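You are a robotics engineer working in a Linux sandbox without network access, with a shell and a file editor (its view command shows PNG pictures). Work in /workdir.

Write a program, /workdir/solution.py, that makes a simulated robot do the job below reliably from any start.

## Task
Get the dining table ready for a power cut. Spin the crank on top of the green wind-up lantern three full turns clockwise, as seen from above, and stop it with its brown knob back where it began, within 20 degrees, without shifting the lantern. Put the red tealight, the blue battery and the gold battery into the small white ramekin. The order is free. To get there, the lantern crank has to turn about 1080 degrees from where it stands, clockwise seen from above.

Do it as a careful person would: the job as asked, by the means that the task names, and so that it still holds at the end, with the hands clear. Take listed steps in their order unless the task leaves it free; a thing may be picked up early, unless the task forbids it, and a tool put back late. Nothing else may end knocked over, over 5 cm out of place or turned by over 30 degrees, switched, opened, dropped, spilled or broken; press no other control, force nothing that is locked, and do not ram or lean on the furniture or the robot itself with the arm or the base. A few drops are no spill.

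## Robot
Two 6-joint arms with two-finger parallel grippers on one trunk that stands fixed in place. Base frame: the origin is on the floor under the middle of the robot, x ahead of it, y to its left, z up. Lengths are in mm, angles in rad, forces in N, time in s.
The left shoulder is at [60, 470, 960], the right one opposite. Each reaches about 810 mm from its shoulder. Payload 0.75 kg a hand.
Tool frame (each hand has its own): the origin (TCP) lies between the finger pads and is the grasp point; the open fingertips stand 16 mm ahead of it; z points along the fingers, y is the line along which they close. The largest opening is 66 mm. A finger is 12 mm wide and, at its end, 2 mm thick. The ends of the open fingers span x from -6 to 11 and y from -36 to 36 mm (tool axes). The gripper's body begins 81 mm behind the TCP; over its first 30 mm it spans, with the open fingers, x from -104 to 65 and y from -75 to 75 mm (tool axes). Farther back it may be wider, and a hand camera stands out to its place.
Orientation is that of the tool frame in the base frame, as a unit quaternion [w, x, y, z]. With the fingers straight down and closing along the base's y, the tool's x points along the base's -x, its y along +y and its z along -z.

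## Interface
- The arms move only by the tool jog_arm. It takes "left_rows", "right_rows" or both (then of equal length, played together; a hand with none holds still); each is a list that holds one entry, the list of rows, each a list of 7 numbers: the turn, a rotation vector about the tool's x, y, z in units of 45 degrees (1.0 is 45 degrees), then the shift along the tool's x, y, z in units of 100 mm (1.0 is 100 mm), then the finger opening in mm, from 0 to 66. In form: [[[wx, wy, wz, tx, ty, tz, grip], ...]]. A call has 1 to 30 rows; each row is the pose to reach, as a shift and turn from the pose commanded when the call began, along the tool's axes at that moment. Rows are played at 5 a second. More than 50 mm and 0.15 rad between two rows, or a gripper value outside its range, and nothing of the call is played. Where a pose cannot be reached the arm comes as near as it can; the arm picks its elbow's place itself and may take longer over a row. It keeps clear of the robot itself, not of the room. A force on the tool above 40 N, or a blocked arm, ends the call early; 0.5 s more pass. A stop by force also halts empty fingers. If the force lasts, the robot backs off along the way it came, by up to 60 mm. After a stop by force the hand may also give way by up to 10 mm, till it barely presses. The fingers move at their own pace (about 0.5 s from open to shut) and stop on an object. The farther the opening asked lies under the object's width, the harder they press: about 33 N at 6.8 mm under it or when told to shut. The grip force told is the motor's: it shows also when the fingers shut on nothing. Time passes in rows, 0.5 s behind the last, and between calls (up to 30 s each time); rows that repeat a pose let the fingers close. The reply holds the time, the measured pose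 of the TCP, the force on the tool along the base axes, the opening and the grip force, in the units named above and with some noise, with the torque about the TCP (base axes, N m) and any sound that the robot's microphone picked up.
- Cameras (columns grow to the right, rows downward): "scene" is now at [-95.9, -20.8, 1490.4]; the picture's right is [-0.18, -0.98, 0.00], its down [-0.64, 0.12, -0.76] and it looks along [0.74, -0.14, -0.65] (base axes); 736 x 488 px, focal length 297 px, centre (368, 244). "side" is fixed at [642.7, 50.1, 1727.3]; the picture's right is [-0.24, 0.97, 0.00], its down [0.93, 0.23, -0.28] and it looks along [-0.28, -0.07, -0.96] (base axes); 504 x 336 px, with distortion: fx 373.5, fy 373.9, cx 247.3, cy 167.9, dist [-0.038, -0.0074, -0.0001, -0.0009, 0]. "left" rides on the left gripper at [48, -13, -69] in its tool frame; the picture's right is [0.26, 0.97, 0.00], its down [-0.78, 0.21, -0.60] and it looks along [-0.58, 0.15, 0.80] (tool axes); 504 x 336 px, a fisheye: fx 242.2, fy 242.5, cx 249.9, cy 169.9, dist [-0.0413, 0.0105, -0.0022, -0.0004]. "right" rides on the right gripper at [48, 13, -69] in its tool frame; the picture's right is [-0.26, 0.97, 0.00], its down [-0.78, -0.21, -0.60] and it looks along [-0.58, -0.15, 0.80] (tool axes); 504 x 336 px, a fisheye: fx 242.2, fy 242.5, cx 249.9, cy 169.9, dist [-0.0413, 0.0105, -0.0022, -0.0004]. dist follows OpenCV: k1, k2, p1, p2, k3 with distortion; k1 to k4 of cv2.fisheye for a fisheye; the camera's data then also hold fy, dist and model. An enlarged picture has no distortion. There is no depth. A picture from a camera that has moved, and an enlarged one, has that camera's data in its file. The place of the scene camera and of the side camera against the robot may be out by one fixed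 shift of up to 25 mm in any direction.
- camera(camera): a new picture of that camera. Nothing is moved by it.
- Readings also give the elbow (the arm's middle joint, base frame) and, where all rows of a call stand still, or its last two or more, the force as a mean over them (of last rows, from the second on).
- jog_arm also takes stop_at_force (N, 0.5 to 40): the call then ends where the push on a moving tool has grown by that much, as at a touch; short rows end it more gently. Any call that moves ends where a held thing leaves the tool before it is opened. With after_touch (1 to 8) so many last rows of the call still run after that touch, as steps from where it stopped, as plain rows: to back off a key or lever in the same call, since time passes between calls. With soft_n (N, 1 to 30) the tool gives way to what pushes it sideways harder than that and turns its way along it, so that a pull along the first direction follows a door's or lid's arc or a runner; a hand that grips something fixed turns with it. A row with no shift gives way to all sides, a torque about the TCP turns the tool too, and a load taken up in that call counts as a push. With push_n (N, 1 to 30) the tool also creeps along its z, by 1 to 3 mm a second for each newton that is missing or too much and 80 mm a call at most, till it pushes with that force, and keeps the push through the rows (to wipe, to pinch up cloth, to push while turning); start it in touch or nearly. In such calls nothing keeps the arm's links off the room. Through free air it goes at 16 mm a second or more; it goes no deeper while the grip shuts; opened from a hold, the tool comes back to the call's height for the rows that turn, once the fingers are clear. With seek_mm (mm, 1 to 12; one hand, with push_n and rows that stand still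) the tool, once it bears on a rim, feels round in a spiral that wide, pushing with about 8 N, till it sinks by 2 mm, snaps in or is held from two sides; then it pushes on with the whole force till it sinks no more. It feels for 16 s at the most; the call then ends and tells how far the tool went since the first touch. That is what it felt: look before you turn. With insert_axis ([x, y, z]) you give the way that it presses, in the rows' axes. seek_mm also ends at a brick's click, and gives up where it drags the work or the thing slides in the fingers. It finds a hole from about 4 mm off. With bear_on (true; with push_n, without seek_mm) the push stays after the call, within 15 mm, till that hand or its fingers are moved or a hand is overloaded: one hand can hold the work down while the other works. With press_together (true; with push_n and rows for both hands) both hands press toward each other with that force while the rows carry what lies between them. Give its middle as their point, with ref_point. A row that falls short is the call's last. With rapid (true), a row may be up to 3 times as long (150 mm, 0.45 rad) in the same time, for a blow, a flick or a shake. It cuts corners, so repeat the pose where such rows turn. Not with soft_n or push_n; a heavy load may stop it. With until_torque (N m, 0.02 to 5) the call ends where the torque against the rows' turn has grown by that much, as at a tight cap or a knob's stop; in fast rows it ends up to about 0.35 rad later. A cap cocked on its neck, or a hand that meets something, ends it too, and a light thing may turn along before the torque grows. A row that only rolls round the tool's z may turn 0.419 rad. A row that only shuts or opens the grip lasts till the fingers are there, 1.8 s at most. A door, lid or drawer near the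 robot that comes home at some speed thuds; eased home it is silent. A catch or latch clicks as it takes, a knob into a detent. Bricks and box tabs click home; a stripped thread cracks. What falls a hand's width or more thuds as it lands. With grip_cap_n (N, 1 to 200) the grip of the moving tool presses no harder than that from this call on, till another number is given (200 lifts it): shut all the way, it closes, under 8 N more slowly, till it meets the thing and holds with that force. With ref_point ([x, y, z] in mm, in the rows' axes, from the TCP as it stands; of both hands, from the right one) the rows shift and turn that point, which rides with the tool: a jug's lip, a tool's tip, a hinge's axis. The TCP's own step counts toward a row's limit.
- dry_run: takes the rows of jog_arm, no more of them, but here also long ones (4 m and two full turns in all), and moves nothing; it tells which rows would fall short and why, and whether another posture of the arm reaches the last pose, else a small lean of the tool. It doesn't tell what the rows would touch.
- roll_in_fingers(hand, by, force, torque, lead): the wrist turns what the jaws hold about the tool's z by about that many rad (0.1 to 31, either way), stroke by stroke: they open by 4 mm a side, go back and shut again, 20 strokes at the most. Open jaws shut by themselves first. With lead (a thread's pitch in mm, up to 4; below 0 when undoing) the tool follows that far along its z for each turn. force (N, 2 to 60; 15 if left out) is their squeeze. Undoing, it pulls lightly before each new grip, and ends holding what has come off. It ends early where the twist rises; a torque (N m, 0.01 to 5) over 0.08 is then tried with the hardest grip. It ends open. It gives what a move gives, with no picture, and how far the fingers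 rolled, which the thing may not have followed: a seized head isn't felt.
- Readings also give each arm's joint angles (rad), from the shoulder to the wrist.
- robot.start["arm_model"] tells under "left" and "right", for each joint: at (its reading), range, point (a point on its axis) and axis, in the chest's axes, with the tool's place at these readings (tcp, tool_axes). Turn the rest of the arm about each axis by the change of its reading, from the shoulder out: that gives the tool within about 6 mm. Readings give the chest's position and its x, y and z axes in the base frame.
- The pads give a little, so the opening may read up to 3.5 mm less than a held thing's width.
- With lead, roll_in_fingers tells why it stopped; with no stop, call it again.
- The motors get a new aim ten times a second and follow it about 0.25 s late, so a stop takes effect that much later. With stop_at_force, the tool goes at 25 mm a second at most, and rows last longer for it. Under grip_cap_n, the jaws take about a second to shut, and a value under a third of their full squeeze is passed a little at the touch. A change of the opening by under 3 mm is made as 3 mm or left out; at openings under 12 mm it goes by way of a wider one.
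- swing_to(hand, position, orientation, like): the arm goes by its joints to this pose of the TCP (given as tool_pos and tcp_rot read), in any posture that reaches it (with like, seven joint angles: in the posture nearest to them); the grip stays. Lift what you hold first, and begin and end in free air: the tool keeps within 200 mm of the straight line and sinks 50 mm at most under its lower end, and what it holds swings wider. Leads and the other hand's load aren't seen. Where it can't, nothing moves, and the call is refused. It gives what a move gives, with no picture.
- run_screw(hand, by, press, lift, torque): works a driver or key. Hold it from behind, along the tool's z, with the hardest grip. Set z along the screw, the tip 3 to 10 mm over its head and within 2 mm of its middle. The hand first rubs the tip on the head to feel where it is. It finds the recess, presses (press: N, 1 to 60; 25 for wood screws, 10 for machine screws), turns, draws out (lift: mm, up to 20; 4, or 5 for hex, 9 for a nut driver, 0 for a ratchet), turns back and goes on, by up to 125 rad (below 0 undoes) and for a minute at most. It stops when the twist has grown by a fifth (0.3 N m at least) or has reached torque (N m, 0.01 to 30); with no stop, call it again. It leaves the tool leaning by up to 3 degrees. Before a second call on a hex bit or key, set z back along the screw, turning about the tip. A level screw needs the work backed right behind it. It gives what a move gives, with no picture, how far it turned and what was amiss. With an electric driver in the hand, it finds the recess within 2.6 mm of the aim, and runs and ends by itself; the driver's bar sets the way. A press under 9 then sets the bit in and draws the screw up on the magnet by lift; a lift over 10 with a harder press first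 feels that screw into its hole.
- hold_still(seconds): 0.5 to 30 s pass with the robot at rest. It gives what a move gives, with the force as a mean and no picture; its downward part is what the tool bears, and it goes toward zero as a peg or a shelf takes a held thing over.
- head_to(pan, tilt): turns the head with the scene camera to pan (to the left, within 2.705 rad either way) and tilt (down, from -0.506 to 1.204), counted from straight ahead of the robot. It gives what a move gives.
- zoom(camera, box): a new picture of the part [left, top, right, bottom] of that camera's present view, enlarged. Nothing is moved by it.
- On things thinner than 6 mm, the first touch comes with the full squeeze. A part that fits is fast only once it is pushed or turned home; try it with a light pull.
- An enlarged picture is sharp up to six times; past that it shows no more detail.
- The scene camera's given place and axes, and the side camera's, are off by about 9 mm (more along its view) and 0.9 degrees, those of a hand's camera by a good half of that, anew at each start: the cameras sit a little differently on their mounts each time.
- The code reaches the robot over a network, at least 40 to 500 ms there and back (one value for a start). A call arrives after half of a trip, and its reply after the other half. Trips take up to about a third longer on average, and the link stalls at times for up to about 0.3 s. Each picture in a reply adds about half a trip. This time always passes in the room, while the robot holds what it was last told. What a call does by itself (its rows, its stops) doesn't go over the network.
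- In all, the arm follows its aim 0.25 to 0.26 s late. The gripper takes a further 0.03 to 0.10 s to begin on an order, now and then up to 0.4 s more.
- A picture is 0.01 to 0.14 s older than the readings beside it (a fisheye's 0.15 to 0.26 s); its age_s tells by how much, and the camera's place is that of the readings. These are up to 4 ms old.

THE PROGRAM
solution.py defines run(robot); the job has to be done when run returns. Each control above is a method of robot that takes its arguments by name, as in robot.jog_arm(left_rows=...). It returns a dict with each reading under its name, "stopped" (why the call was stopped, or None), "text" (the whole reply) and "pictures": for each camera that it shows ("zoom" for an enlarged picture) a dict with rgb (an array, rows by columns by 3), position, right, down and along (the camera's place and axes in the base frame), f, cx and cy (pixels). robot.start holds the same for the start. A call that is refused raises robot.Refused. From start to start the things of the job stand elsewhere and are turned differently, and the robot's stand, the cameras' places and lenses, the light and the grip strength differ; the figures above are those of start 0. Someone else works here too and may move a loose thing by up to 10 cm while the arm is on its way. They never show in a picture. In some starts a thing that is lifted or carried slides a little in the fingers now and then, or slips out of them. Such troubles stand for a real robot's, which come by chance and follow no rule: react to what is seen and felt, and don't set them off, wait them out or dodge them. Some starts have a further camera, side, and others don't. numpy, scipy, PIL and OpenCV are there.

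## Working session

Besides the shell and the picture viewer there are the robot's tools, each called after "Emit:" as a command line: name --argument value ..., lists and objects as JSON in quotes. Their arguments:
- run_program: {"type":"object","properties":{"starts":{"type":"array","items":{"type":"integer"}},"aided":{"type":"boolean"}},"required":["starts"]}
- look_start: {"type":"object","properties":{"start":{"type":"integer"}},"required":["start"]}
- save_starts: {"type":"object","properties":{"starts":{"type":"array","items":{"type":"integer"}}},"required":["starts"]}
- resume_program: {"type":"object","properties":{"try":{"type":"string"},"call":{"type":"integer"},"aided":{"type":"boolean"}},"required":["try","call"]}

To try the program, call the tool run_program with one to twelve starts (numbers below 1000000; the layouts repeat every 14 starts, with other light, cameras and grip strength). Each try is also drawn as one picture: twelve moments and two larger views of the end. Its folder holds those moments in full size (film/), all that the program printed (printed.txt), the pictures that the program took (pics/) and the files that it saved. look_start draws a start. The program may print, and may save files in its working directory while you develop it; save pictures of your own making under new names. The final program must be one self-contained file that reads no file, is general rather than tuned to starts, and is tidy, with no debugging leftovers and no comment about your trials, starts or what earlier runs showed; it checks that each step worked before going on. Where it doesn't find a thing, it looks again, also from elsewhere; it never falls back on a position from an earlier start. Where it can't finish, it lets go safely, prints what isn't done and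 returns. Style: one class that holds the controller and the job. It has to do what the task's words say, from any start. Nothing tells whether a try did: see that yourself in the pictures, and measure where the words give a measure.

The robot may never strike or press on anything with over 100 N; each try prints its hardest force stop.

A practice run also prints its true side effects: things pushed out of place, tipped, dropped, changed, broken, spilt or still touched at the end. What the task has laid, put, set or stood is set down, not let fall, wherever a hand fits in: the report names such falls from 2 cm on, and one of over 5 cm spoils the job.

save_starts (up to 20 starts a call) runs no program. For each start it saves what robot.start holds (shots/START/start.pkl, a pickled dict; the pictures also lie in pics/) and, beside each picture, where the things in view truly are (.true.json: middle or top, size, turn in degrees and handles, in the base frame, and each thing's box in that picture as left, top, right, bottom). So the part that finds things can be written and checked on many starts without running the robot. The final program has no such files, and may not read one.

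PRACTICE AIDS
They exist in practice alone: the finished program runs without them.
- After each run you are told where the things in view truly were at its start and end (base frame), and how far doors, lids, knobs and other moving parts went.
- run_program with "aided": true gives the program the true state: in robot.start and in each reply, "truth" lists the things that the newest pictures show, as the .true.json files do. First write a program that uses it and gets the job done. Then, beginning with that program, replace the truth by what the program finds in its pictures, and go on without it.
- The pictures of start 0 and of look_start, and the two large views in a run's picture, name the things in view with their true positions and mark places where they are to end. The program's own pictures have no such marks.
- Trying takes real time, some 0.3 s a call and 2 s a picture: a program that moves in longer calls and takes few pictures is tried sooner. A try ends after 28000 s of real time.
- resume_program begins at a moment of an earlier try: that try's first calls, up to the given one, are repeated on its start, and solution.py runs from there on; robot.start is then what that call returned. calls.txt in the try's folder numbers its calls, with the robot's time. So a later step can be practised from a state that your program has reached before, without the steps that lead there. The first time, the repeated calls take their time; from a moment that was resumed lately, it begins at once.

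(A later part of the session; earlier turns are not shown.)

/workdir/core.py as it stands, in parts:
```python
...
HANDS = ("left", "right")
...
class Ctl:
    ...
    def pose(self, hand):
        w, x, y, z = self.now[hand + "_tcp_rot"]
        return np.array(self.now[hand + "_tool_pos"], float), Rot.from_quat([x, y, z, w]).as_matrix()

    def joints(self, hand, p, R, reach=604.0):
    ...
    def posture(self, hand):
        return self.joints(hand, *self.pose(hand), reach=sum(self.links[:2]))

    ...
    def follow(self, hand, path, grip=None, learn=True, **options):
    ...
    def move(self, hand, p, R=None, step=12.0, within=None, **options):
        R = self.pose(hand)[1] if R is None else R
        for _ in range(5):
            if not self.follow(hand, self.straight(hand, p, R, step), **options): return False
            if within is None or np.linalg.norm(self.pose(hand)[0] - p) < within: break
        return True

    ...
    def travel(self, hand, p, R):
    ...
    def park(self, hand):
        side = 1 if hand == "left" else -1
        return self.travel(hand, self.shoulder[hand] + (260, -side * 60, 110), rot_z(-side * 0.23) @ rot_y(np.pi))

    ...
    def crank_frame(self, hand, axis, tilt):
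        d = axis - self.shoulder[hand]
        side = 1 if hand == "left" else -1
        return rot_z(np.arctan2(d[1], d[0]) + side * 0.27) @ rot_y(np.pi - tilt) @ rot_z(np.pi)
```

Emit:
run_program --starts '[1,2,3,5,6,7,8,9,10,11,12,13]' --aided true

```text
start 1: the program crashed; ended at 0 s after 0 calls; force stops 0; side effects: none; picture: runs/010_start1/film.png
truly, at the start (base frame, mm): lantern crank middle [586.0, -36.0, 944.0], turned to 0.0 degrees (shut 0.0, open 360.0); tealight middle [648.0, 117.0, 767.0], turned 156.0 degrees; ramekin top [438.0, -14.0, 764.0], turned -135.0 degrees; rechargeable battery middle [534.0, -118.0, 767.0], turned -74.0 degrees; rechargeable battery middle [424.0, 67.0, 767.0], turned 54.0 degrees; ramekin middle [438.0, -14.0, 783.0], turned -135.0 degrees; wind-up lantern middle [608.0, -14.0, 835.0], turned -135.0 degrees
truly, at the end (base frame, mm): lantern crank middle [586.0, -36.0, 944.0], turned to 0.0 degrees (shut 0.0, open 360.0); tealight middle [648.0, 117.0, 767.0], turned 156.0 degrees; ramekin top [438.0, -14.0, 764.0], turned -135.0 degrees; rechargeable battery middle [534.0, -118.0, 767.0], turned -74.0 degrees; rechargeable battery middle [424.0, 67.0, 767.0], turned 54.0 degrees; ramekin middle [438.0, -14.0, 783.0], turned -135.0 degrees; wind-up lantern middle [608.0, -14.0, 835.0], turned -135.0 degrees
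truly, parts that move: lantern crank turns from 0 (shut) to 360 (open) degrees: 0 at the start, 0 to 0 on the way, 0 at the end
Traceback (most recent call last):
  File "solution.py", line 239
    look('cap',h,A+[0,0,-20.],105,thing=crank,s=s)
IndentationError: unexpected indent

start 2: the program crashed; ended at 0 s after 0 calls; force stops 0; side effects: none; picture: runs/010_start2/film.png
truly, at the start (base frame, mm): lantern crank middle [586.0, -36.0, 944.0], turned to 0.0 degrees (shut 0.0, open 360.0); tealight middle [650.0, 275.0, 767.0], turned 149.0 degrees; ramekin top [438.0, -14.0, 764.0], turned -135.0 degrees; rechargeable battery middle [617.0, -240.0, 767.0], turned 154.0 degrees; rechargeable battery middle [545.0, 81.0, 767.0], turned -158.0 degrees; ramekin middle [438.0, -14.0, 783.0], turned -135.0 degrees; wind-up lantern middle [608.0, -14.0, 835.0], turned -135.0 degrees
truly, at the end (base frame, mm): lantern crank middle [586.0, -36.0, 944.0], turned to 0.0 degrees (shut 0.0, open 360.0); tealight middle [650.0, 275.0, 767.0], turned 149.0 degrees; ramekin top [438.0, -14.0, 764.0], turned -135.0 degrees; rechargeable battery middle [617.0, -240.0, 767.0], turned 154.0 degrees; rechargeable battery middle [545.0, 81.0, 767.0], turned -158.0 degrees; ramekin middle [438.0, -14.0, 783.0], turned -135.0 degrees; wind-up lantern middle [608.0, -14.0, 835.0], turned -135.0 degrees
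truly, parts that move: lantern crank turns from 0 (shut) to 360 (open) degrees: 0 at the start, 0 to 0 on the way, 0 at the end
Traceback (most recent call last):
  File "solution.py", line 239
    look('cap',h,A+[0,0,-20.],105,thing=crank,s=s)
IndentationError: unexpected indent

start 3: the program crashed; ended at 0 s after 0 calls; force stops 0; side effects: none; picture: runs/010_start3/film.png
truly, at the start (base frame, mm): lantern crank middle [551.0, -71.0, 944.0], turned to 0.0 degrees (shut 0.0, open 360.0); tealight middle [533.0, 188.0, 767.0], turned -39.0 degrees; ramekin top [403.0, -49.0, 764.0], turned -135.0 degrees; rechargeable battery middle [482.0, -207.0, 767.0], turned 14.0 degrees; rechargeable battery middle [433.0, 61.0, 767.0], turned 142.0 degrees; ramekin middle [403.0, -49.0, 783.0], turned -135.0 degrees; wind-up lantern middle [573.0, -49.0, 835.0], turned -135.0 degrees
truly, at the end (base frame, mm): lantern crank middle [551.0, -71.0, 944.0], turned to 0.0 degrees (shut 0.0, open 360.0); tealight middle [533.0, 188.0, 767.0], turned -39.0 degrees; ramekin top [403.0, -49.0, 764.0], turned -135.0 degrees; rechargeable battery middle [482.0, -207.0, 767.0], turned 14.0 degrees; rechargeable battery middle [433.0, 61.0, 767.0], turned 142.0 degrees; ramekin middle [403.0, -49.0, 783.0], turned -135.0 degrees; wind-up lantern middle [573.0, -49.0, 835.0], turned -135.0 degrees
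truly, parts that move: lantern crank turns from 0 (shut) to 360 (open) degrees: 0 at the start, 0 to 0 on the way, 0 at the end
Traceback (most recent call last):
  File "solution.py", line 239
    look('cap',h,A+[0,0,-20.],105,thing=crank,s=s)
IndentationError: unexpected indent

start 5: the program crashed; ended at 0 s after 0 calls; force stops 0; side effects: none; picture: runs/010_start5/film.png
truly, at the start (base frame, mm): lantern crank middle [551.0, -1.0, 944.0], turned to 0.0 degrees (shut 0.0, open 360.0); tealight middle [489.0, 113.0, 767.0], turned 176.0 degrees; ramekin top [403.0, 21.0, 764.0], turned -135.0 degrees; rechargeable battery middle [540.0, -199.0, 767.0], turned -82.0 degrees; rechargeable battery middle [502.0, 195.0, 767.0], turned -94.0 degrees; ramekin middle [403.0, 21.0, 783.0], turned -135.0 degrees; wind-up lantern middle [573.0, 21.0, 835.0], turned -135.0 degrees
truly, at the end (base frame, mm): lantern crank middle [551.0, -1.0, 944.0], turned to 0.0 degrees (shut 0.0, open 360.0); tealight middle [489.0, 113.0, 767.0], turned 176.0 degrees; ramekin top [403.0, 21.0, 764.0], turned -135.0 degrees; rechargeable battery middle [540.0, -199.0, 767.0], turned -82.0 degrees; rechargeable battery middle [502.0, 195.0, 767.0], turned -94.0 degrees; ramekin middle [403.0, 21.0, 783.0], turned -135.0 degrees; wind-up lantern middle [573.0, 21.0, 835.0], turned -135.0 degrees
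truly, parts that move: lantern crank turns from 0 (shut) to 360 (open) degrees: 0 at the start, 0 to 0 on the way, 0 at the end
Traceback (most recent call last):
  File "solution.py", line 239
    look('cap',h,A+[0,0,-20.],105,thing=crank,s=s)
IndentationError: unexpected indent

start 6: the program crashed; ended at 0 s after 0 calls; force stops 0; side effects: none; picture: runs/010_start6/film.png
truly, at the start (base frame, mm): lantern crank middle [551.0, -71.0, 944.0], turned to 0.0 degrees (shut 0.0, open 360.0); tealight middle [597.0, 109.0, 767.0], turned 118.0 degrees; ramekin top [403.0, -49.0, 764.0], turned -135.0 degrees; rechargeable battery middle [552.0, -160.0, 767.0], turned 153.0 degrees; rechargeable battery middle [535.0, 190.0, 767.0], turned -132.0 degrees; ramekin middle [403.0, -49.0, 783.0], turned -135.0 degrees; wind-up lantern middle [573.0, -49.0, 835.0], turned -135.0 degrees
truly, at the end (base frame, mm): lantern crank middle [551.0, -71.0, 944.0], turned to 0.0 degrees (shut 0.0, open 360.0); tealight middle [597.0, 109.0, 767.0], turned 118.0 degrees; ramekin top [403.0, -49.0, 764.0], turned -135.0 degrees; rechargeable battery middle [552.0, -160.0, 767.0], turned 153.0 degrees; rechargeable battery middle [535.0, 190.0, 767.0], turned -132.0 degrees; ramekin middle [403.0, -49.0, 783.0], turned -135.0 degrees; wind-up lantern middle [573.0, -49.0, 835.0], turned -135.0 degrees
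truly, parts that move: lantern crank turns from 0 (shut) to 360 (open) degrees: 0 at the start, 0 to 0 on the way, 0 at the end
Traceback (most recent call last):
  File "solution.py", line 239
    look('cap',h,A+[0,0,-20.],105,thing=crank,s=s)
IndentationError: unexpected indent

start 7: the program crashed; ended at 0 s after 0 calls; force stops 0; side effects: none; picture: runs/010_start7/film.png
truly, at the start (base frame, mm): lantern crank middle [551.0, -1.0, 944.0], turned to 0.0 degrees (shut 0.0, open 360.0); tealight middle [581.0, 153.0, 767.0], turned -126.0 degrees; ramekin top [403.0, 21.0, 764.0], turned -135.0 degrees; rechargeable battery middle [465.0, -129.0, 767.0], turned 102.0 degrees; rechargeable battery middle [444.0, 83.0, 767.0], turned -29.0 degrees; ramekin middle [403.0, 21.0, 783.0], turned -135.0 degrees; wind-up lantern middle [573.0, 21.0, 835.0], turned -135.0 degrees
truly, at the end (base frame, mm): lantern crank middle [551.0, -1.0, 944.0], turned to 0.0 degrees (shut 0.0, open 360.0); tealight middle [581.0, 153.0, 767.0], turned -126.0 degrees; ramekin top [403.0, 21.0, 764.0], turned -135.0 degrees; rechargeable battery middle [465.0, -129.0, 767.0], turned 102.0 degrees; rechargeable battery middle [444.0, 83.0, 767.0], turned -29.0 degrees; ramekin middle [403.0, 21.0, 783.0], turned -135.0 degrees; wind-up lantern middle [573.0, 21.0, 835.0], turned -135.0 degrees
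truly, parts that move: lantern crank turns from 0 (shut) to 360 (open) degrees: 0 at the start, 0 to 0 on the way, 0 at the end
Traceback (most recent call last):
  File "solution.py", line 239
    look('cap',h,A+[0,0,-20.],105,thing=crank,s=s)
IndentationError: unexpected indent

start 8: the program crashed; ended at 0 s after 0 calls; force stops 0; side effects: none; picture: runs/010_start8/film.png
truly, at the start (base frame, mm): lantern crank middle [551.0, -71.0, 944.0], turned to 0.0 degrees (shut 0.0, open 360.0); tealight middle [525.0, 94.0, 767.0], turned -131.0 degrees; ramekin top [403.0, -49.0, 764.0], turned -135.0 degrees; rechargeable battery middle [622.0, -249.0, 767.0], turned -149.0 degrees; rechargeable battery middle [459.0, 104.0, 767.0], turned -152.0 degrees; ramekin middle [403.0, -49.0, 783.0], turned -135.0 degrees; wind-up lantern middle [573.0, -49.0, 835.0], turned -135.0 degrees
truly, at the end (base frame, mm): lantern crank middle [551.0, -71.0, 944.0], turned to 0.0 degrees (shut 0.0, open 360.0); tealight middle [525.0, 94.0, 767.0], turned -131.0 degrees; ramekin top [403.0, -49.0, 764.0], turned -135.0 degrees; rechargeable battery middle [622.0, -249.0, 767.0], turned -149.0 degrees; rechargeable battery middle [459.0, 104.0, 767.0], turned -152.0 degrees; ramekin middle [403.0, -49.0, 783.0], turned -135.0 degrees; wind-up lantern middle [573.0, -49.0, 835.0], turned -135.0 degrees
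truly, parts that move: lantern crank turns from 0 (shut) to 360 (open) degrees: 0 at the start, 0 to 0 on the way, 0 at the end
Traceback (most recent call last):
  File "solution.py", line 239
    look('cap',h,A+[0,0,-20.],105,thing=crank,s=s)
IndentationError: unexpected indent

start 9: the program crashed; ended at 0 s after 0 calls; force stops 0; side effects: none; picture: runs/010_start9/film.png
truly, at the start (base frame, mm): lantern crank middle [586.0, 35.0, 944.0], turned to 0.0 degrees (shut 0.0, open 360.0); tealight middle [595.0, 235.0, 767.0], turned 70.0 degrees; ramekin top [438.0, 57.0, 764.0], turned -135.0 degrees; rechargeable battery middle [514.0, -66.0, 767.0], turned 175.0 degrees; rechargeable battery middle [487.0, 168.0, 767.0], turned -156.0 degrees; ramekin middle [438.0, 57.0, 783.0], turned -135.0 degrees; wind-up lantern middle [608.0, 57.0, 835.0], turned -135.0 degrees
truly, at the end (base frame, mm): lantern crank middle [586.0, 35.0, 944.0], turned to 0.0 degrees (shut 0.0, open 360.0); tealight middle [595.0, 235.0, 767.0], turned 70.0 degrees; ramekin top [438.0, 57.0, 764.0], turned -135.0 degrees; rechargeable battery middle [514.0, -66.0, 767.0], turned 175.0 degrees; rechargeable battery middle [487.0, 168.0, 767.0], turned -156.0 degrees; ramekin middle [438.0, 57.0, 783.0], turned -135.0 degrees; wind-up lantern middle [608.0, 57.0, 835.0], turned -135.0 degrees
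truly, parts that move: lantern crank turns from 0 (shut) to 360 (open) degrees: 0 at the start, 0 to 0 on the way, 0 at the end
Traceback (most recent call last):
  File "solution.py", line 239
    look('cap',h,A+[0,0,-20.],105,thing=crank,s=s)
IndentationError: unexpected indent

start 10: the program crashed; ended at 0 s after 0 calls; force stops 0; side effects: none; picture: runs/010_start10/film.png
truly, at the start (base frame, mm): lantern crank middle [586.0, -107.0, 944.0], turned to 0.0 degrees (shut 0.0, open 360.0); tealight middle [609.0, 131.0, 767.0], turned 51.0 degrees; ramekin top [438.0, -85.0, 764.0], turned -135.0 degrees; rechargeable battery middle [552.0, -204.0, 767.0], turned 35.0 degrees; rechargeable battery middle [457.0, 27.0, 767.0], turned 115.0 degrees; ramekin middle [438.0, -85.0, 783.0], turned -135.0 degrees; wind-up lantern middle [608.0, -85.0, 835.0], turned -135.0 degrees
truly, at the end (base frame, mm): lantern crank middle [586.0, -107.0, 944.0], turned to 0.0 degrees (shut 0.0, open 360.0); tealight middle [609.0, 131.0, 767.0], turned 51.0 degrees; ramekin top [438.0, -85.0, 764.0], turned -135.0 degrees; rechargeable battery middle [552.0, -204.0, 767.0], turned 35.0 degrees; rechargeable battery middle [457.0, 27.0, 767.0], turned 115.0 degrees; ramekin middle [438.0, -85.0, 783.0], turned -135.0 degrees; wind-up lantern middle [608.0, -85.0, 835.0], turned -135.0 degrees
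truly, parts that move: lantern crank turns from 0 (shut) to 360 (open) degrees: 0 at the start, 0 to 0 on the way, 0 at the end
Traceback (most recent call last):
  File "solution.py", line 239
    look('cap',h,A+[0,0,-20.],105,thing=crank,s=s)
IndentationError: unexpected indent

start 11: the program crashed; ended at 0 s after 0 calls; force stops 0; side effects: none; picture: runs/010_start11/film.png
truly, at the start (base frame, mm): lantern crank middle [586.0, -36.0, 944.0], turned to 0.0 degrees (shut 0.0, open 360.0); tealight middle [537.0, 152.0, 767.0], turned 61.0 degrees; ramekin top [438.0, -14.0, 764.0], turned -135.0 degrees; rechargeable battery middle [540.0, -172.0, 767.0], turned 108.0 degrees; rechargeable battery middle [554.0, 87.0, 767.0], turned -161.0 degrees; ramekin middle [438.0, -14.0, 783.0], turned -135.0 degrees; wind-up lantern middle [608.0, -14.0, 835.0], turned -135.0 degrees
truly, at the end (base frame, mm): lantern crank middle [586.0, -36.0, 944.0], turned to 0.0 degrees (shut 0.0, open 360.0); tealight middle [537.0, 152.0, 767.0], turned 61.0 degrees; ramekin top [438.0, -14.0, 764.0], turned -135.0 degrees; rechargeable battery middle [540.0, -172.0, 767.0], turned 108.0 degrees; rechargeable battery middle [554.0, 87.0, 767.0], turned -161.0 degrees; ramekin middle [438.0, -14.0, 783.0], turned -135.0 degrees; wind-up lantern middle [608.0, -14.0, 835.0], turned -135.0 degrees
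truly, parts that move: lantern crank turns from 0 (shut) to 360 (open) degrees: 0 at the start, 0 to 0 on the way, 0 at the end
Traceback (most recent call last):
  File "solution.py", line 239
    look('cap',h,A+[0,0,-20.],105,thing=crank,s=s)
IndentationError: unexpected indent

start 12: the program crashed; ended at 0 s after 0 calls; force stops 0; side effects: none; picture: runs/010_start12/film.png
truly, at the start (base frame, mm): lantern crank middle [586.0, -107.0, 944.0], turned to 0.0 degrees (shut 0.0, open 360.0); tealight middle [549.0, 120.0, 767.0], turned 123.0 degrees; ramekin top [438.0, -85.0, 764.0], turned -135.0 degrees; rechargeable battery middle [619.0, -195.0, 767.0], turned 44.0 degrees; rechargeable battery middle [515.0, -11.0, 767.0], turned -44.0 degrees; ramekin middle [438.0, -85.0, 783.0], turned -135.0 degrees; wind-up lantern middle [608.0, -85.0, 835.0], turned -135.0 degrees
truly, at the end (base frame, mm): lantern crank middle [586.0, -107.0, 944.0], turned to 0.0 degrees (shut 0.0, open 360.0); tealight middle [549.0, 120.0, 767.0], turned 123.0 degrees; ramekin top [438.0, -85.0, 764.0], turned -135.0 degrees; rechargeable battery middle [619.0, -195.0, 767.0], turned 44.0 degrees; rechargeable battery middle [515.0, -11.0, 767.0], turned -44.0 degrees; ramekin middle [438.0, -85.0, 783.0], turned -135.0 degrees; wind-up lantern middle [608.0, -85.0, 835.0], turned -135.0 degrees
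truly, parts that move: lantern crank turns from 0 (shut) to 360 (open) degrees: 0 at the start, 0 to 0 on the way, 0 at the end
Traceback (most recent call last):
  File "solution.py", line 239
    look('cap',h,A+[0,0,-20.],105,thing=crank,s=s)
IndentationError: unexpected indent

start 13: the program crashed; ended at 0 s after 0 calls; force stops 0; side effects: none; picture: runs/010_start13/film.png
truly, at the start (base frame, mm): lantern crank middle [586.0, -36.0, 944.0], turned to 0.0 degrees (shut 0.0, open 360.0); tealight middle [679.0, 204.0, 767.0], turned -90.0 degrees; ramekin top [438.0, -14.0, 764.0], turned -135.0 degrees; rechargeable battery middle [574.0, -218.0, 767.0], turned -80.0 degrees; rechargeable battery middle [453.0, 95.0, 767.0], turned -69.0 degrees; ramekin middle [438.0, -14.0, 783.0], turned -135.0 degrees; wind-up lantern middle [608.0, -14.0, 835.0], turned -135.0 degrees
truly, at the end (base frame, mm): lantern crank middle [586.0, -36.0, 944.0], turned to 0.0 degrees (shut 0.0, open 360.0); tealight middle [679.0, 204.0, 767.0], turned -90.0 degrees; ramekin top [438.0, -14.0, 764.0], turned -135.0 degrees; rechargeable battery middle [574.0, -218.0, 767.0], turned -80.0 degrees; rechargeable battery middle [453.0, 95.0, 767.0], turned -69.0 degrees; ramekin middle [438.0, -14.0, 783.0], turned -135.0 degrees; wind-up lantern middle [608.0, -14.0, 835.0], turned -135.0 degrees
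truly, parts that move: lantern crank turns from 0 (shut) to 360 (open) degrees: 0 at the start, 0 to 0 on the way, 0 at the end
Traceback (most recent call last):
  File "solution.py", line 239
    look('cap',h,A+[0,0,-20.],105,thing=crank,s=s)
IndentationError: unexpected indent
```

```bash
cd /workdir && ls && cat core.py
```

```text
base.py
core.py
exp1.py
exp2.py
exp3.py
exp4.py
exp5.py
exp6.py
pics
runs
shots
solution.py
start0
tmp
import numpy as np, cv2, pickle, time
from scipy.spatial.transform import Rotation as Rot
from scipy.optimize import least_squares

HANDS = ("left", "right")
UP = np.array([0.0, 0.0, 1.0])

def unit(v):
    return v / np.linalg.norm(v)
def turn(axis, angle):
    return cv2.Rodrigues(np.asarray(axis, float) * angle)[0]
def rot_z(a):
    c, s = np.cos(a), np.sin(a)
    return np.array([[c, -s, 0], [s, c, 0], [0, 0, 1.0]])
def rot_y(a):
    c, s = np.cos(a), np.sin(a)
    return np.array([[c, 0, s], [0, 1.0, 0], [-s, 0, c]])
def rotvec(R):
    return Rot.from_matrix(R).as_rotvec()
def project(pic, points):
    d = np.atleast_2d(points) - pic["position"]
    x, y, z = d @ pic["right"], d @ pic["down"], d @ pic["along"]
    scale = 1 / np.maximum(z, 1e-6)
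    if pic.get("model") == "fisheye":
        r = np.hypot(x, y)
        t = np.arctan2(r, z)
        scale = t * (1 + sum(k * t ** (2 * i + 2) for i, k in enumerate(pic["dist"]))) / np.maximum(r, 1e-9)
    return np.c_[pic["cx"] + pic["f"] * x * scale, pic["cy"] + pic.get("fy", pic["f"]) * y * scale]

def box_points(xs, ys, zs):
    axes = [np.linspace(a, b, int(abs(b - a) / 19) + 2) for a, b in (xs, ys, zs)]
    return np.stack(np.meshgrid(*axes), -1).reshape(-1, 3)

def finger_points(opening):
    out = []
    for h in (0, 4, 8, 12, 16, 20, 25, 30, 35, 40, 46, 52, 62, 72, 85):
        lo, hi = max(-3 - 0.38 * h, -31), min(8.5 + 0.18 * h + 0.7 * max(h - 55, 0), 31)
        for x in (lo, (lo + hi) / 2, hi):
            for y in (opening / 2 + 0.13 * h, opening / 2 + 1.5 + min(0.46 * h, 25)):
                out += [(x, y, 16 - h), (x, -y, 16 - h)]
    return np.array(out)

BODY = np.vstack([box_points((-38, 32), (-75, 75), (-78, -104)), box_points((38, 65), (-26, 26), (-69, -97)),
                  box_points((-62, -110), (-22, 22), (-95, -145)), box_points((-32, 32), (-32, 32), (-110, -230))])

class Ctl:
    def __init__(self, robot):
        self.robot, self.now = robot, robot.start
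        model = robot.start["arm_model"]
        self.shoulder = {h: np.add(model[h]["point"][1], robot.start["chest position"]) for h in HANDS}
        m = model["right"]; pts = np.array(m["point"] + [m["tcp"]])
        self.links = np.linalg.norm(np.diff(pts[[1, 3, 5, 7]], axis=0), axis=1)
        self.aim, self.grip = {}, {h: 66.0 for h in HANDS}
        self.way = {h: np.zeros(6, int) for h in HANDS}
        self.lag = {h: np.array([[-2.5, 5, -1, -3.5, -2, -4], [2.5, -2, 15, 3.5, 6, 4]]) / 1000 for h in HANDS}
        self.obstacles = []; self.table = 760.
        for h in HANDS:
            p, R = self.pose(h); x, y, z, w = Rot.from_matrix(R).as_quat()
            self.now = robot.swing_to(hand=h, position=p.tolist(), orientation=[w, x, y, z], like=self.now[h + "_joint angles"])
            self.aim[h] = (p, R)

    def pose(self, hand):
        w, x, y, z = self.now[hand + "_tcp_rot"]
        return np.array(self.now[hand + "_tool_pos"], float), Rot.from_quat([x, y, z, w]).as_matrix()

    def joints(self, hand, p, R, reach=604.0):
        upper, fore, tool = self.links
        w = p - tool * R[:, 2] - self.shoulder[hand]
        d = np.linalg.norm(w)
        if not 200 < d < reach:
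            return None
        line = np.arctan2(np.hypot(w[0], w[1]), w[2])
        a = line - np.arccos((upper ** 2 + d ** 2 - fore ** 2) / (2 * upper * d))
        b = line + np.arccos((fore ** 2 + d ** 2 - upper ** 2) / (2 * fore * d))
        az = np.arctan2(w[1], w[0])
        M = (rot_z(az) @ rot_y(b)).T @ R
        return np.array([az, a, b - a, np.arctan2(M[1, 2], M[0, 2]), np.arccos(np.clip(M[2, 2], -1, 1)),
                         np.arctan2(M[2, 1], -M[2, 0])])

    def tool_at(self, hand, q):
        upper, fore, tool = self.links
        A = rot_z(q[0]) @ rot_y(q[1]); B = A @ rot_y(q[2]); R = B @ rot_z(q[3]) @ rot_y(q[4]) @ rot_z(q[5])
        return self.shoulder[hand] + upper * A[:, 2] + fore * B[:, 2] + tool * R[:, 2], R

    def posture(self, hand):
        return self.joints(hand, *self.pose(hand), reach=sum(self.links[:2]))

    def usable(self, q):
        return q is not None and 0.17 < q[4] < 2.1 and max(abs(q[3]), abs(q[5])) < 2.95

    def expected_lag(self, hand, q):
        way = self.way[hand]
        lag = self.lag[hand][way, range(6)]
        lag[1] += way[1] * 1e-4 * (self.links[0] * np.sin(q[1]) + self.links[1] * np.sin(q[1] + q[2]))
        return lag

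    def follow(self, hand, path, grip=None, learn=True, **options):
        if grip is not None: self.grip[hand] = float(grip)
        start = mark = self.posture(hand)
        poses = [self.aim[hand]]
        for q in path:
            moved = np.abs(q - mark) > (0.0008, 0.0008, 0.0015, 0.004, 0.003, 0.004)
            self.way[hand] = np.where(moved, q < mark, self.way[hand]).astype(int)
            mark = np.where(moved, q, mark)
            p, R = self.tool_at(hand, q - self.expected_lag(hand, q))
            p0, R0 = poses[-1]; w = rotvec(R0.T @ R)
            n = int(max(np.linalg.norm(p - p0) / 48, np.linalg.norm(w) / 0.145)) + 1
            poses += [(p0 + (p - p0) * k / n, R0 @ turn(w, k / n)) for k in range(1, n + 1)]
        for i in range(1, len(poses), 30):
            p0, R0 = self.aim[hand]; part = poses[i:i + 30]
            rows = [[*(rotvec(R0.T @ R) / (np.pi / 4)).tolist(), *(R0.T @ (p - p0) / 100).tolist(), self.grip[hand]] for p, R in part]
            self.now = self.robot.jog_arm(**{hand + "_rows": [rows]}, **options)
            self.aim[hand] = part[-1]
            if self.now["stopped"] or "out of reach" in self.now["text"]:
                print('STOP', self.now["stopped"], [l for l in self.now['text'].split('\n') if 'reach' in l])
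                self.aim[hand] = self.pose(hand)
                return False
        if learn:
            miss = np.clip(self.posture(hand) - path[-1], -0.006, 0.006)
            self.lag[hand][self.way[hand], range(6)] += 0.5 * miss * (mark != start)
        return True

    def straight(self, hand, p, R=None, step=12.0):
        p0, R0 = self.pose(hand); R = R0 if R is None else R
        w = rotvec(R0.T @ R)
        n = int(max(np.linalg.norm(p - p0) / step, np.linalg.norm(w) / 0.08)) + 1
        return [self.joints(hand, p0 + (p - p0) * k / n, R0 @ turn(w, k / n)) for k in range(1, n + 1)]

    def move(self, hand, p, R=None, step=12.0, within=None, **options):
        R = self.pose(hand)[1] if R is None else R
        for _ in range(5):
            if not self.follow(hand, self.straight(hand, p, R, step), **options): return False
            if within is None or np.linalg.norm(self.pose(hand)[0] - p) < within: break
        return True

    def clearance(self, p, R, opening, obstacles=None):
        pts = p + np.vstack([finger_points(opening), BODY]) @ R.T
        gap = 1e3
        for (x, y), radius, top in (self.obstacles if obstacles is None else obstacles):
            out, over = np.hypot(pts[:, 0] - x, pts[:, 1] - y) - radius, pts[:, 2] - top
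            gap = min(gap, (np.hypot(np.maximum(out, 0), np.maximum(over, 0)) + np.minimum(np.maximum(out, over), 0)).min())
        return gap

    def sweep(self, hand, a, b):
        n = int(np.abs((b - a) / (0.06, 0.06, 0.08, 0.13, 0.13, 0.13)).max()) + 1
        return [a + (b - a) * k / n for k in range(1, n + 1)]

    def travel(self, hand, p, R):
        a, b = self.posture(hand), self.joints(hand, p, R)
        def lifted(q, by):
            return q - (0, by, 0, 0, 0, 0)
        best = None
        for by in (0, 0.1, 0.2, 0.3, 0.45, 0.6):
            stops = [a, lifted(a, by), lifted(b, by), b] if by else [a, b]
            path = [q for u, v in zip(stops, stops[1:]) for q in self.sweep(hand, u, v)]
            gaps = [self.clearance(*self.tool_at(hand, q), self.grip[hand], self.obstacles + [((0, 0), 1e4, self.table)]) for q in [a] + path]
            short = min(gaps) - min(gaps[0] - 3, gaps[-1] - 3, 45)
            if best is None or short > best[0]: best = short, path
            if short >= 0: break
        return self.follow(hand, best[1])

    def park(self, hand):
        side = 1 if hand == "left" else -1
        return self.travel(hand, self.shoulder[hand] + (260, -side * 60, 110), rot_z(-side * 0.23) @ rot_y(np.pi))

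    def grasp_frames(self, yaws, pitches, rolls):
        for yaw in yaws:
            for pitch in np.radians(pitches):
                for roll in np.radians(rolls):
                    yield rot_z(yaw) @ turn((1, 0, 0), roll) @ rot_y(np.pi - pitch), pitch, roll

    def plan_grasp(self, hand, centre, yaw, opening):
        best = None
        yaws = np.radians(range(0, 360, 10)) if yaw is None else (yaw, yaw + np.pi)
        rolls = (-8, 0, 8) if yaw is None else range(-28, 29, 4)
        for R, pitch, roll in self.grasp_frames(yaws, range(-40, 41, 5), rolls):
            qs = [self.joints(hand, centre - R[:, 2] * s, R, 588) for s in (9, 90)]
            if not all(map(self.usable, qs)): continue
            gap = min(self.clearance(centre - R[:, 2] * s, R, opening) for s in (9, 50, 90))
            cost = 30 * pitch ** 2 + 80 * roll ** 2 + 0.3 * qs[0][5] ** 2 + 0.02 * max(25 - gap, 0) ** 2 + 0.15 * max(np.linalg.norm(centre - R[:, 2] * 209 - self.shoulder[hand]) - 570, 0)
            if best is None or cost < best[0]: best = cost, R, gap, np.degrees([pitch, roll]), qs[0]
        return best

    def crank_frame(self, hand, axis, tilt):
        d = axis - self.shoulder[hand]
        side = 1 if hand == "left" else -1
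        return rot_z(np.arctan2(d[1], d[0]) + side * 0.27) @ rot_y(np.pi - tilt) @ rot_z(np.pi)
```

```bash
cd /workdir && cat exp6.py && cat tmp/show.py && ls runs
```

```text
def run(robot):
    np.set_printoptions(precision=1,suppress=True,linewidth=170)
    c=Ctl(robot); log=[]
    def keep(tag,r,**kw):
        log.append(dict(tag=tag,pic=list(r['pictures'].values())[0],now={k:v for k,v in c.now.items() if k not in('pictures','truth','text')},truth=r['truth'],**kw)); return log[-1]['pic']
    for h in HANDS: c.park(h)
    c.now=robot.head_to(pan=0.,tilt=0.85)
    r=robot.camera(camera='scene'); pic=keep('scene',r); T=list({(t['name'],tuple(t['centre'])):t for t in robot.start['truth']+r['truth'] if 'centre' in t}.values())
    A=[t for t in T if t['name']=='lantern crank'][0]['pivot']; T.append(dict(name='wind-up lantern',centre=[A[0],A[1],835.])); log[-1]['T']=T
    lan=[t for t in T if t['name']=='wind-up lantern'][0]; ram=[t for t in T if t['name']=='ramekin'][0]; crank=[t for t in T if t['name']=='lantern crank'][0]
    small=[t for t in T if t['name'] in('tealight','rechargeable battery')]
    def z(tag,P,hw):
        u,v=project(pic,np.array(P,float))[0]; keep(tag,robot.zoom(camera='scene',box=[int(u-hw*1.5),int(v-hw),int(u+hw*1.5),int(v+hw)]))
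    k=pic['f']/300
    z('wide',[560,0,790],95*k); z('lantern',np.add(lan['centre'],[0,0,30]),45*k); z('ramekin',ram['centre'],41*k)
    def obst(skip=None):
        c.obstacles=[(lan['centre'][:2],60,980),(ram['centre'][:2],43,805)]+[(t['centre'][:2],22,776) for t in small if t is not skip]
    def cam(h):
        p,R=c.pose(h); s=robot.start['pictures'][h]; w,x,y,z=robot.start[h+'_tcp_rot']; R0=Rot.from_quat([x,y,z,w]).as_matrix()
        d=dict(s); d['position']=p+R@R0.T@(s['position']-robot.start[h+'_tool_pos'])
        for k in('right','down','along'): d[k]=R@R0.T@s[k]
        return d
    def look(tag,h,P,rad,**kw):
        k=cam(h); u,v=project(k,P)[0]; hw=k['f']*np.arctan(rad/np.linalg.norm(P-k['position']))
        box=[int(max(u-hw,0)),int(max(v-hw,0)),int(min(u+hw,503)),int(min(v+hw,335))]
        keep(tag+'_z',robot.zoom(camera=h,box=box),hand=h,**kw)
    for h in HANDS:
        for t in small:
            C=np.array(t['centre'],float)
            if (C[1]>lan['centre'][1])!=(h=='left') or (h=='right' and t['name']=='tealight'): continue
            bat=t['name']!='tealight'; op=30 if bat else 56
            obst(t); b=c.plan_grasp(h,C,np.radians(t['yaw']) if bat else None,op); R=b[1]; print(h[0],round(b[2]),b[3],end='; ')
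            c.grip[h]=op
            c.travel(h,C-R[:,2]*95,R); pass
            for s in (95,60,38):
                c.move(h,C-R[:,2]*s,R); e0=c.pose(h)[0]-(C-R[:,2]*s); t0=c.now['time_s']
                look('thing',h,C,36+s*.2,thing=t,s=s,err=e0)
            p,_=c.pose(h); look('tips',h,p+R[:,2]*16,op/2+14,thing=t)
            c.move(h,C-R[:,2]*95,R)
        obst(); C=np.array(ram['centre'],float)+[0,0,22]
        c.obstacles.pop(1); b=c.plan_grasp(h,C,None,30); obst(); R=b[1]
        c.grip[h]=14; c.travel(h,C-R[:,2]*85,R); look('ramekin',h,C,70,thing=ram,s=85)
        c.move(h,C-R[:,2]*45,R,grip=14 if h=='right' else 38); look('ramekin',h,C,70,thing=ram,s=45)
        c.move(h,C-R[:,2]*85,R); c.grip[h]=66; c.park(h)
    A=np.array(crank['pivot']); K=np.array(crank['handles'][0])+[0,0,5]
    h=min(HANDS,key=lambda h:np.linalg.norm(A-c.shoulder[h]))
    R=c.crank_frame(h,A,np.radians(75)); c.grip[h]=56
    c.travel(h,K-R[:,2]*110,R); keep('fish',robot.camera(camera=h),hand=h,thing=crank)
    for s in (110,75,45):
        c.move(h,K-R[:,2]*s,R,within=1.2); pass
        look('knob',h,K,45,thing=crank,s=s)
            look('cap',h,A+[0,0,-20.],105,thing=crank,s=s)
    keep('fish',robot.camera(camera=h),hand=h,thing=crank)
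    c.move(h,K-R[:,2]*110,R); c.park(h)
    pickle.dump(log,open('log.pkl','wb'))
import pickle,sys,cv2,numpy as np
def sheet(ims,cols,size,out):
    cells=[]
    for im,txt in ims:
        k=size/max(im.shape[:2]); i=cv2.resize(im[:,:,::-1],None,fx=k,fy=k,interpolation=cv2.INTER_AREA if k<1 else cv2.INTER_LINEAR); c=np.zeros((size,size,3),np.uint8); c[:i.shape[0],:i.shape[1]]=i[:size,:size]
        cv2.putText(c,txt,(3,14),0,.45,(0,255,255),1); cells.append(c)
    while len(cells)%cols: cells.append(np.zeros((size,size,3),np.uint8))
    cv2.imwrite(out,np.vstack([np.hstack(cells[i:i+cols]) for i in range(0,len(cells),cols)]))
if __name__=='__main__':
    log=pickle.load(open(f'runs/{sys.argv[1]}/log.pkl','rb'))
    sheet([(l['pic']['rgb'],f"{i} {l['tag']} {l.get('s','')} f{l['pic']['f']:.0f}") for i,l in enumerate(log) if l['tag'] not in('scene','wide','lantern','ramekin')],6,290,'tmp/a.png')
002_start0
003_start2
004_start2
005_start18
005_start2
005_start4
005_start5
006_start21
006_start3
007_start21
007_start3
008_start0
008_start4
009_start0
009_start4
010_start1
010_start10
010_start11
010_start12
010_start13
010_start2
010_start3
010_start5
010_start6
010_start7
010_start8
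010_start9
```

```bash
cd /workdir && sed -i "s/^            look('cap'/        look('cap'/" exp6.py && cat > exp7.py <<'EOF'
def run(robot):
    np.set_printoptions(precision=1,suppress=True,linewidth=170)
    c=Ctl(robot); log=[]
    for h in HANDS: c.park(h)
    c.now=robot.head_to(pan=0.,tilt=0.85)
    r=robot.camera(camera='scene'); T=robot.start['truth']+r['truth']
    crank=[t for t in T if t['name']=='lantern crank'][0]; print(crank)
    A=np.array(crank['pivot']); K=np.array(crank['handles'][0])+[0,0,7]
    c.obstacles=[(A[:2],60,980)]
    h=min(HANDS,key=lambda h:np.linalg.norm(A-c.shoulder[h]))
    R=c.crank_frame(h,A,np.radians(75)); c.grip[h]=56
    c.travel(h,K-R[:,2]*90,R)
    c.move(h,K-R[:,2]*45,R)
    c.move(h,K-R[:,2]*3,R,within=1.5)
    print('at',c.pose(h)[0]-K)
    robot.camera(camera=h)
    q=c.posture(h); c.follow(h,[q]*6,grip=0,learn=False,grip_cap_n=12)
    print('gripped',c.pose(h)[0]-K,c.now[h+'_width'],c.now[h+'_gripper_force'],c.now[h+'_contact_force'])
    robot.camera(camera=h)
    P=c.pose(h)[0]; d=K-A; a0=np.arctan2(d[1],d[0]); C=P-40*np.array([np.cos(a0),np.sin(a0),0])
    def at(a): return C+40*np.array([np.cos(a0-a),np.sin(a0-a),0])
    for k in range(24):
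        angs=np.radians(k*45+np.arange(1,6)*9)
        ok=c.follow(h,[c.joints(h,at(a),R) for a in angs],learn=False)
        e=c.pose(h)[0]-at(angs[-1]); rad=(at(angs[-1])-C)/40; tan=np.array([rad[1],-rad[0],0])
        s=f"{(k+1)*45} e rad {e@rad:.1f} tan {e@tan:.1f} z {e[2]:.1f} F {np.array(c.now[h+'_contact_force'])} w {c.now[h+'_width']}"
        if k%2:
            r=robot.camera(camera=h); t=[t for t in r['truth'] if t['name']=='lantern crank']
            if t: s+=f" piv {np.array(t[0]['pivot'])-A} {[(k_,v) for k_,v in t[0].items() if k_ not in('name','pivot','box','handles','axis','size','centre')]}"
        print(s)
        if not ok: break
    q=c.posture(h); c.follow(h,[q]*4,grip=56,learn=False)
    c.move(h,K-R[:,2]*90,R); c.park(h)
EOF
cat core.py exp7.py > solution.py && python3 -m py_compile solution.py
```

```text
(no output)
```

Emit:
run_program --starts '[0]' --aided true

```text
start 0: the program ran to its end; ended at 79 s after 55 calls; force stops 0; side effects: none; picture: runs/011_start0/film.png
truly, at the start (base frame, mm): lantern crank middle [586.0, -107.0, 944.0], turned to 0.0 degrees (shut 0.0, open 360.0); tealight middle [647.0, 199.0, 767.0], turned 102.0 degrees; ramekin top [438.0, -85.0, 764.0], turned -135.0 degrees; rechargeable battery middle [531.0, -230.0, 767.0], turned 134.0 degrees; rechargeable battery middle [555.0, 153.0, 767.0], turned 115.0 degrees; ramekin middle [438.0, -85.0, 783.0], turned -135.0 degrees; wind-up lantern middle [608.0, -85.0, 835.0], turned -135.0 degrees
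truly, at the end (base frame, mm): lantern crank middle [599.0, -123.0, 944.0], turned to -50.5 degrees (shut 0.0, open 360.0); tealight middle [647.0, 199.0, 767.0], turned 102.0 degrees; ramekin top [438.0, -85.0, 764.0], turned -135.0 degrees; rechargeable battery middle [531.0, -230.0, 767.0], turned 134.0 degrees; rechargeable battery middle [555.0, 153.0, 767.0], turned 115.0 degrees
truly, parts that move: lantern crank turns from 0 (shut) to 360 (open) degrees: 0 at the start, -58.6 to 0 on the way, -50.5 at the end; wallet flap turns from 0 (shut) to 175 (open) degrees: -0 at the start, -0 to -0 on the way, -0 at the end; salt mill top turns from 0 (shut) to 360 (open) degrees: 0 at the start, 0 to 0 on the way, 0 at the end
], 'now': 0.0, 'shut_open': [0.0, 360.0]}
at [-2.2 -0.3  0.5]
gripped [-3.7  0.4 -0.6] 32.0 0.1 [8.2, 7.1, -7.7]
45 e rad -3.8 tan -5.6 z 0.4 F [-12.6 -15.1   5. ] w 22.0
90 e rad -4.1 tan 0.4 z 1.4 F [-16.1 -17.    4.6] w 21.8 piv [ 5. 52.  1.] [('moves', 'turns'), ('now', -29.7), ('shut_open', [0.0, 360.0])]
135 e rad 1.3 tan -1.8 z 2.3 F [-17.  -15.6   5.4] w 22.0
180 e rad 2.3 tan -11.2 z 2.3 F [-18.5  -9.6   6. ] w 21.8 piv [29. 65.  2.] [('moves', 'turns'), ('now', -53.8), ('shut_open', [0.0, 360.0])]
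225 e rad -5.0 tan -9.2 z 1.7 F [15.9 17.7 -8.1] w 22.0
270 e rad -7.6 tan -1.4 z 0.0 F [18.8 15.  -5.8] w 22.1 piv [29. 13.  9.] [('moves', 'turns'), ('now', -57.5), ('shut_open', [0.0, 360.0])]
315 e rad -5.1 tan 1.9 z 0.1 F [18.7 13.7 -6.7] w 22.1
360 e rad -0.5 tan 0.9 z 3.1 F [16.8 12.7 -5.2] w 21.6 piv [-13.   9.  11.] [('moves', 'turns'), ('now', -57.3), ('shut_open', [0.0, 360.0])]
405 e rad -3.2 tan -0.9 z 6.8 F [ -8.4 -12.4   6.5] w 21.4
450 e rad -6.8 tan 0.4 z 8.9 F [-11.3 -13.9   5.9] w 21.8 piv [ 1. 50.  8.] [('moves', 'turns'), ('now', -39.9), ('shut_open', [0.0, 360.0])]
495 e rad -1.1 tan 1.1 z 1.9 F [-18.2 -15.2   5.3] w 21.8
540 e rad 2.4 tan -11.7 z 2.7 F [-18.1 -10.6   7.1] w 21.6 piv [29. 65.  2.] [('moves', 'turns'), ('now', -53.8), ('shut_open', [0.0, 360.0])]
585 e rad -5.7 tan -9.6 z 2.2 F [16.  17.5 -7. ] w 21.8
630 e rad -8.7 tan -2.5 z 0.5 F [17.5 15.9 -6.9] w 22.0 piv [29. 16. 10.] [('moves', 'turns'), ('now', -56.2), ('shut_open', [0.0, 360.0])]
675 e rad -4.7 tan 2.6 z -0.3 F [18.2 14.  -7.1] w 22.1
720 e rad -0.5 tan 0.5 z 2.6 F [16.2 10.6 -5.1] w 21.6 piv [-13.  10.  11.] [('moves', 'turns'), ('now', -56.2), ('shut_open', [0.0, 360.0])]
765 e rad -2.7 tan -1.3 z 6.3 F [ -6.4 -11.    6.7] w 21.2
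810 e rad -7.5 tan 0.7 z 8.2 F [-10.3 -14.3   6.2] w 21.4 piv [ 1. 51.  8.] [('moves', 'turns'), ('now', -38.4), ('shut_open', [0.0, 360.0])]
855 e rad -1.2 tan 0.1 z 1.8 F [-18.2 -15.2   6.8] w 21.8
900 e rad 4.2 tan -11.8 z 2.4 F [-17.5 -11.    6.8] w 21.6 piv [29. 66.  2.] [('moves', 'turns'), ('now', -52.3), ('shut_open', [0.0, 360.0])]
945 e rad -3.5 tan -8.1 z 1.8 F [16.9 17.7 -7.9] w 21.6
990 e rad -4.4 tan -2.0 z 0.7 F [19.1 14.3 -6.3] w 21.6 piv [34.  3.  1.] [('moves', 'turns'), ('now', -51.7), ('shut_open', [0.0, 360.0])]
1035 e rad 1.2 tan -1.7 z -0.1 F [20.9 12.4 -5.6] w 21.6
1080 e rad 0.9 tan -6.4 z 0.4 F [18.9  9.9 -6.8] w 21.4 piv [-10.  -7.   1.] [('moves', 'turns'), ('now', -50.5), ('shut_open', [0.0, 360.0])]
```

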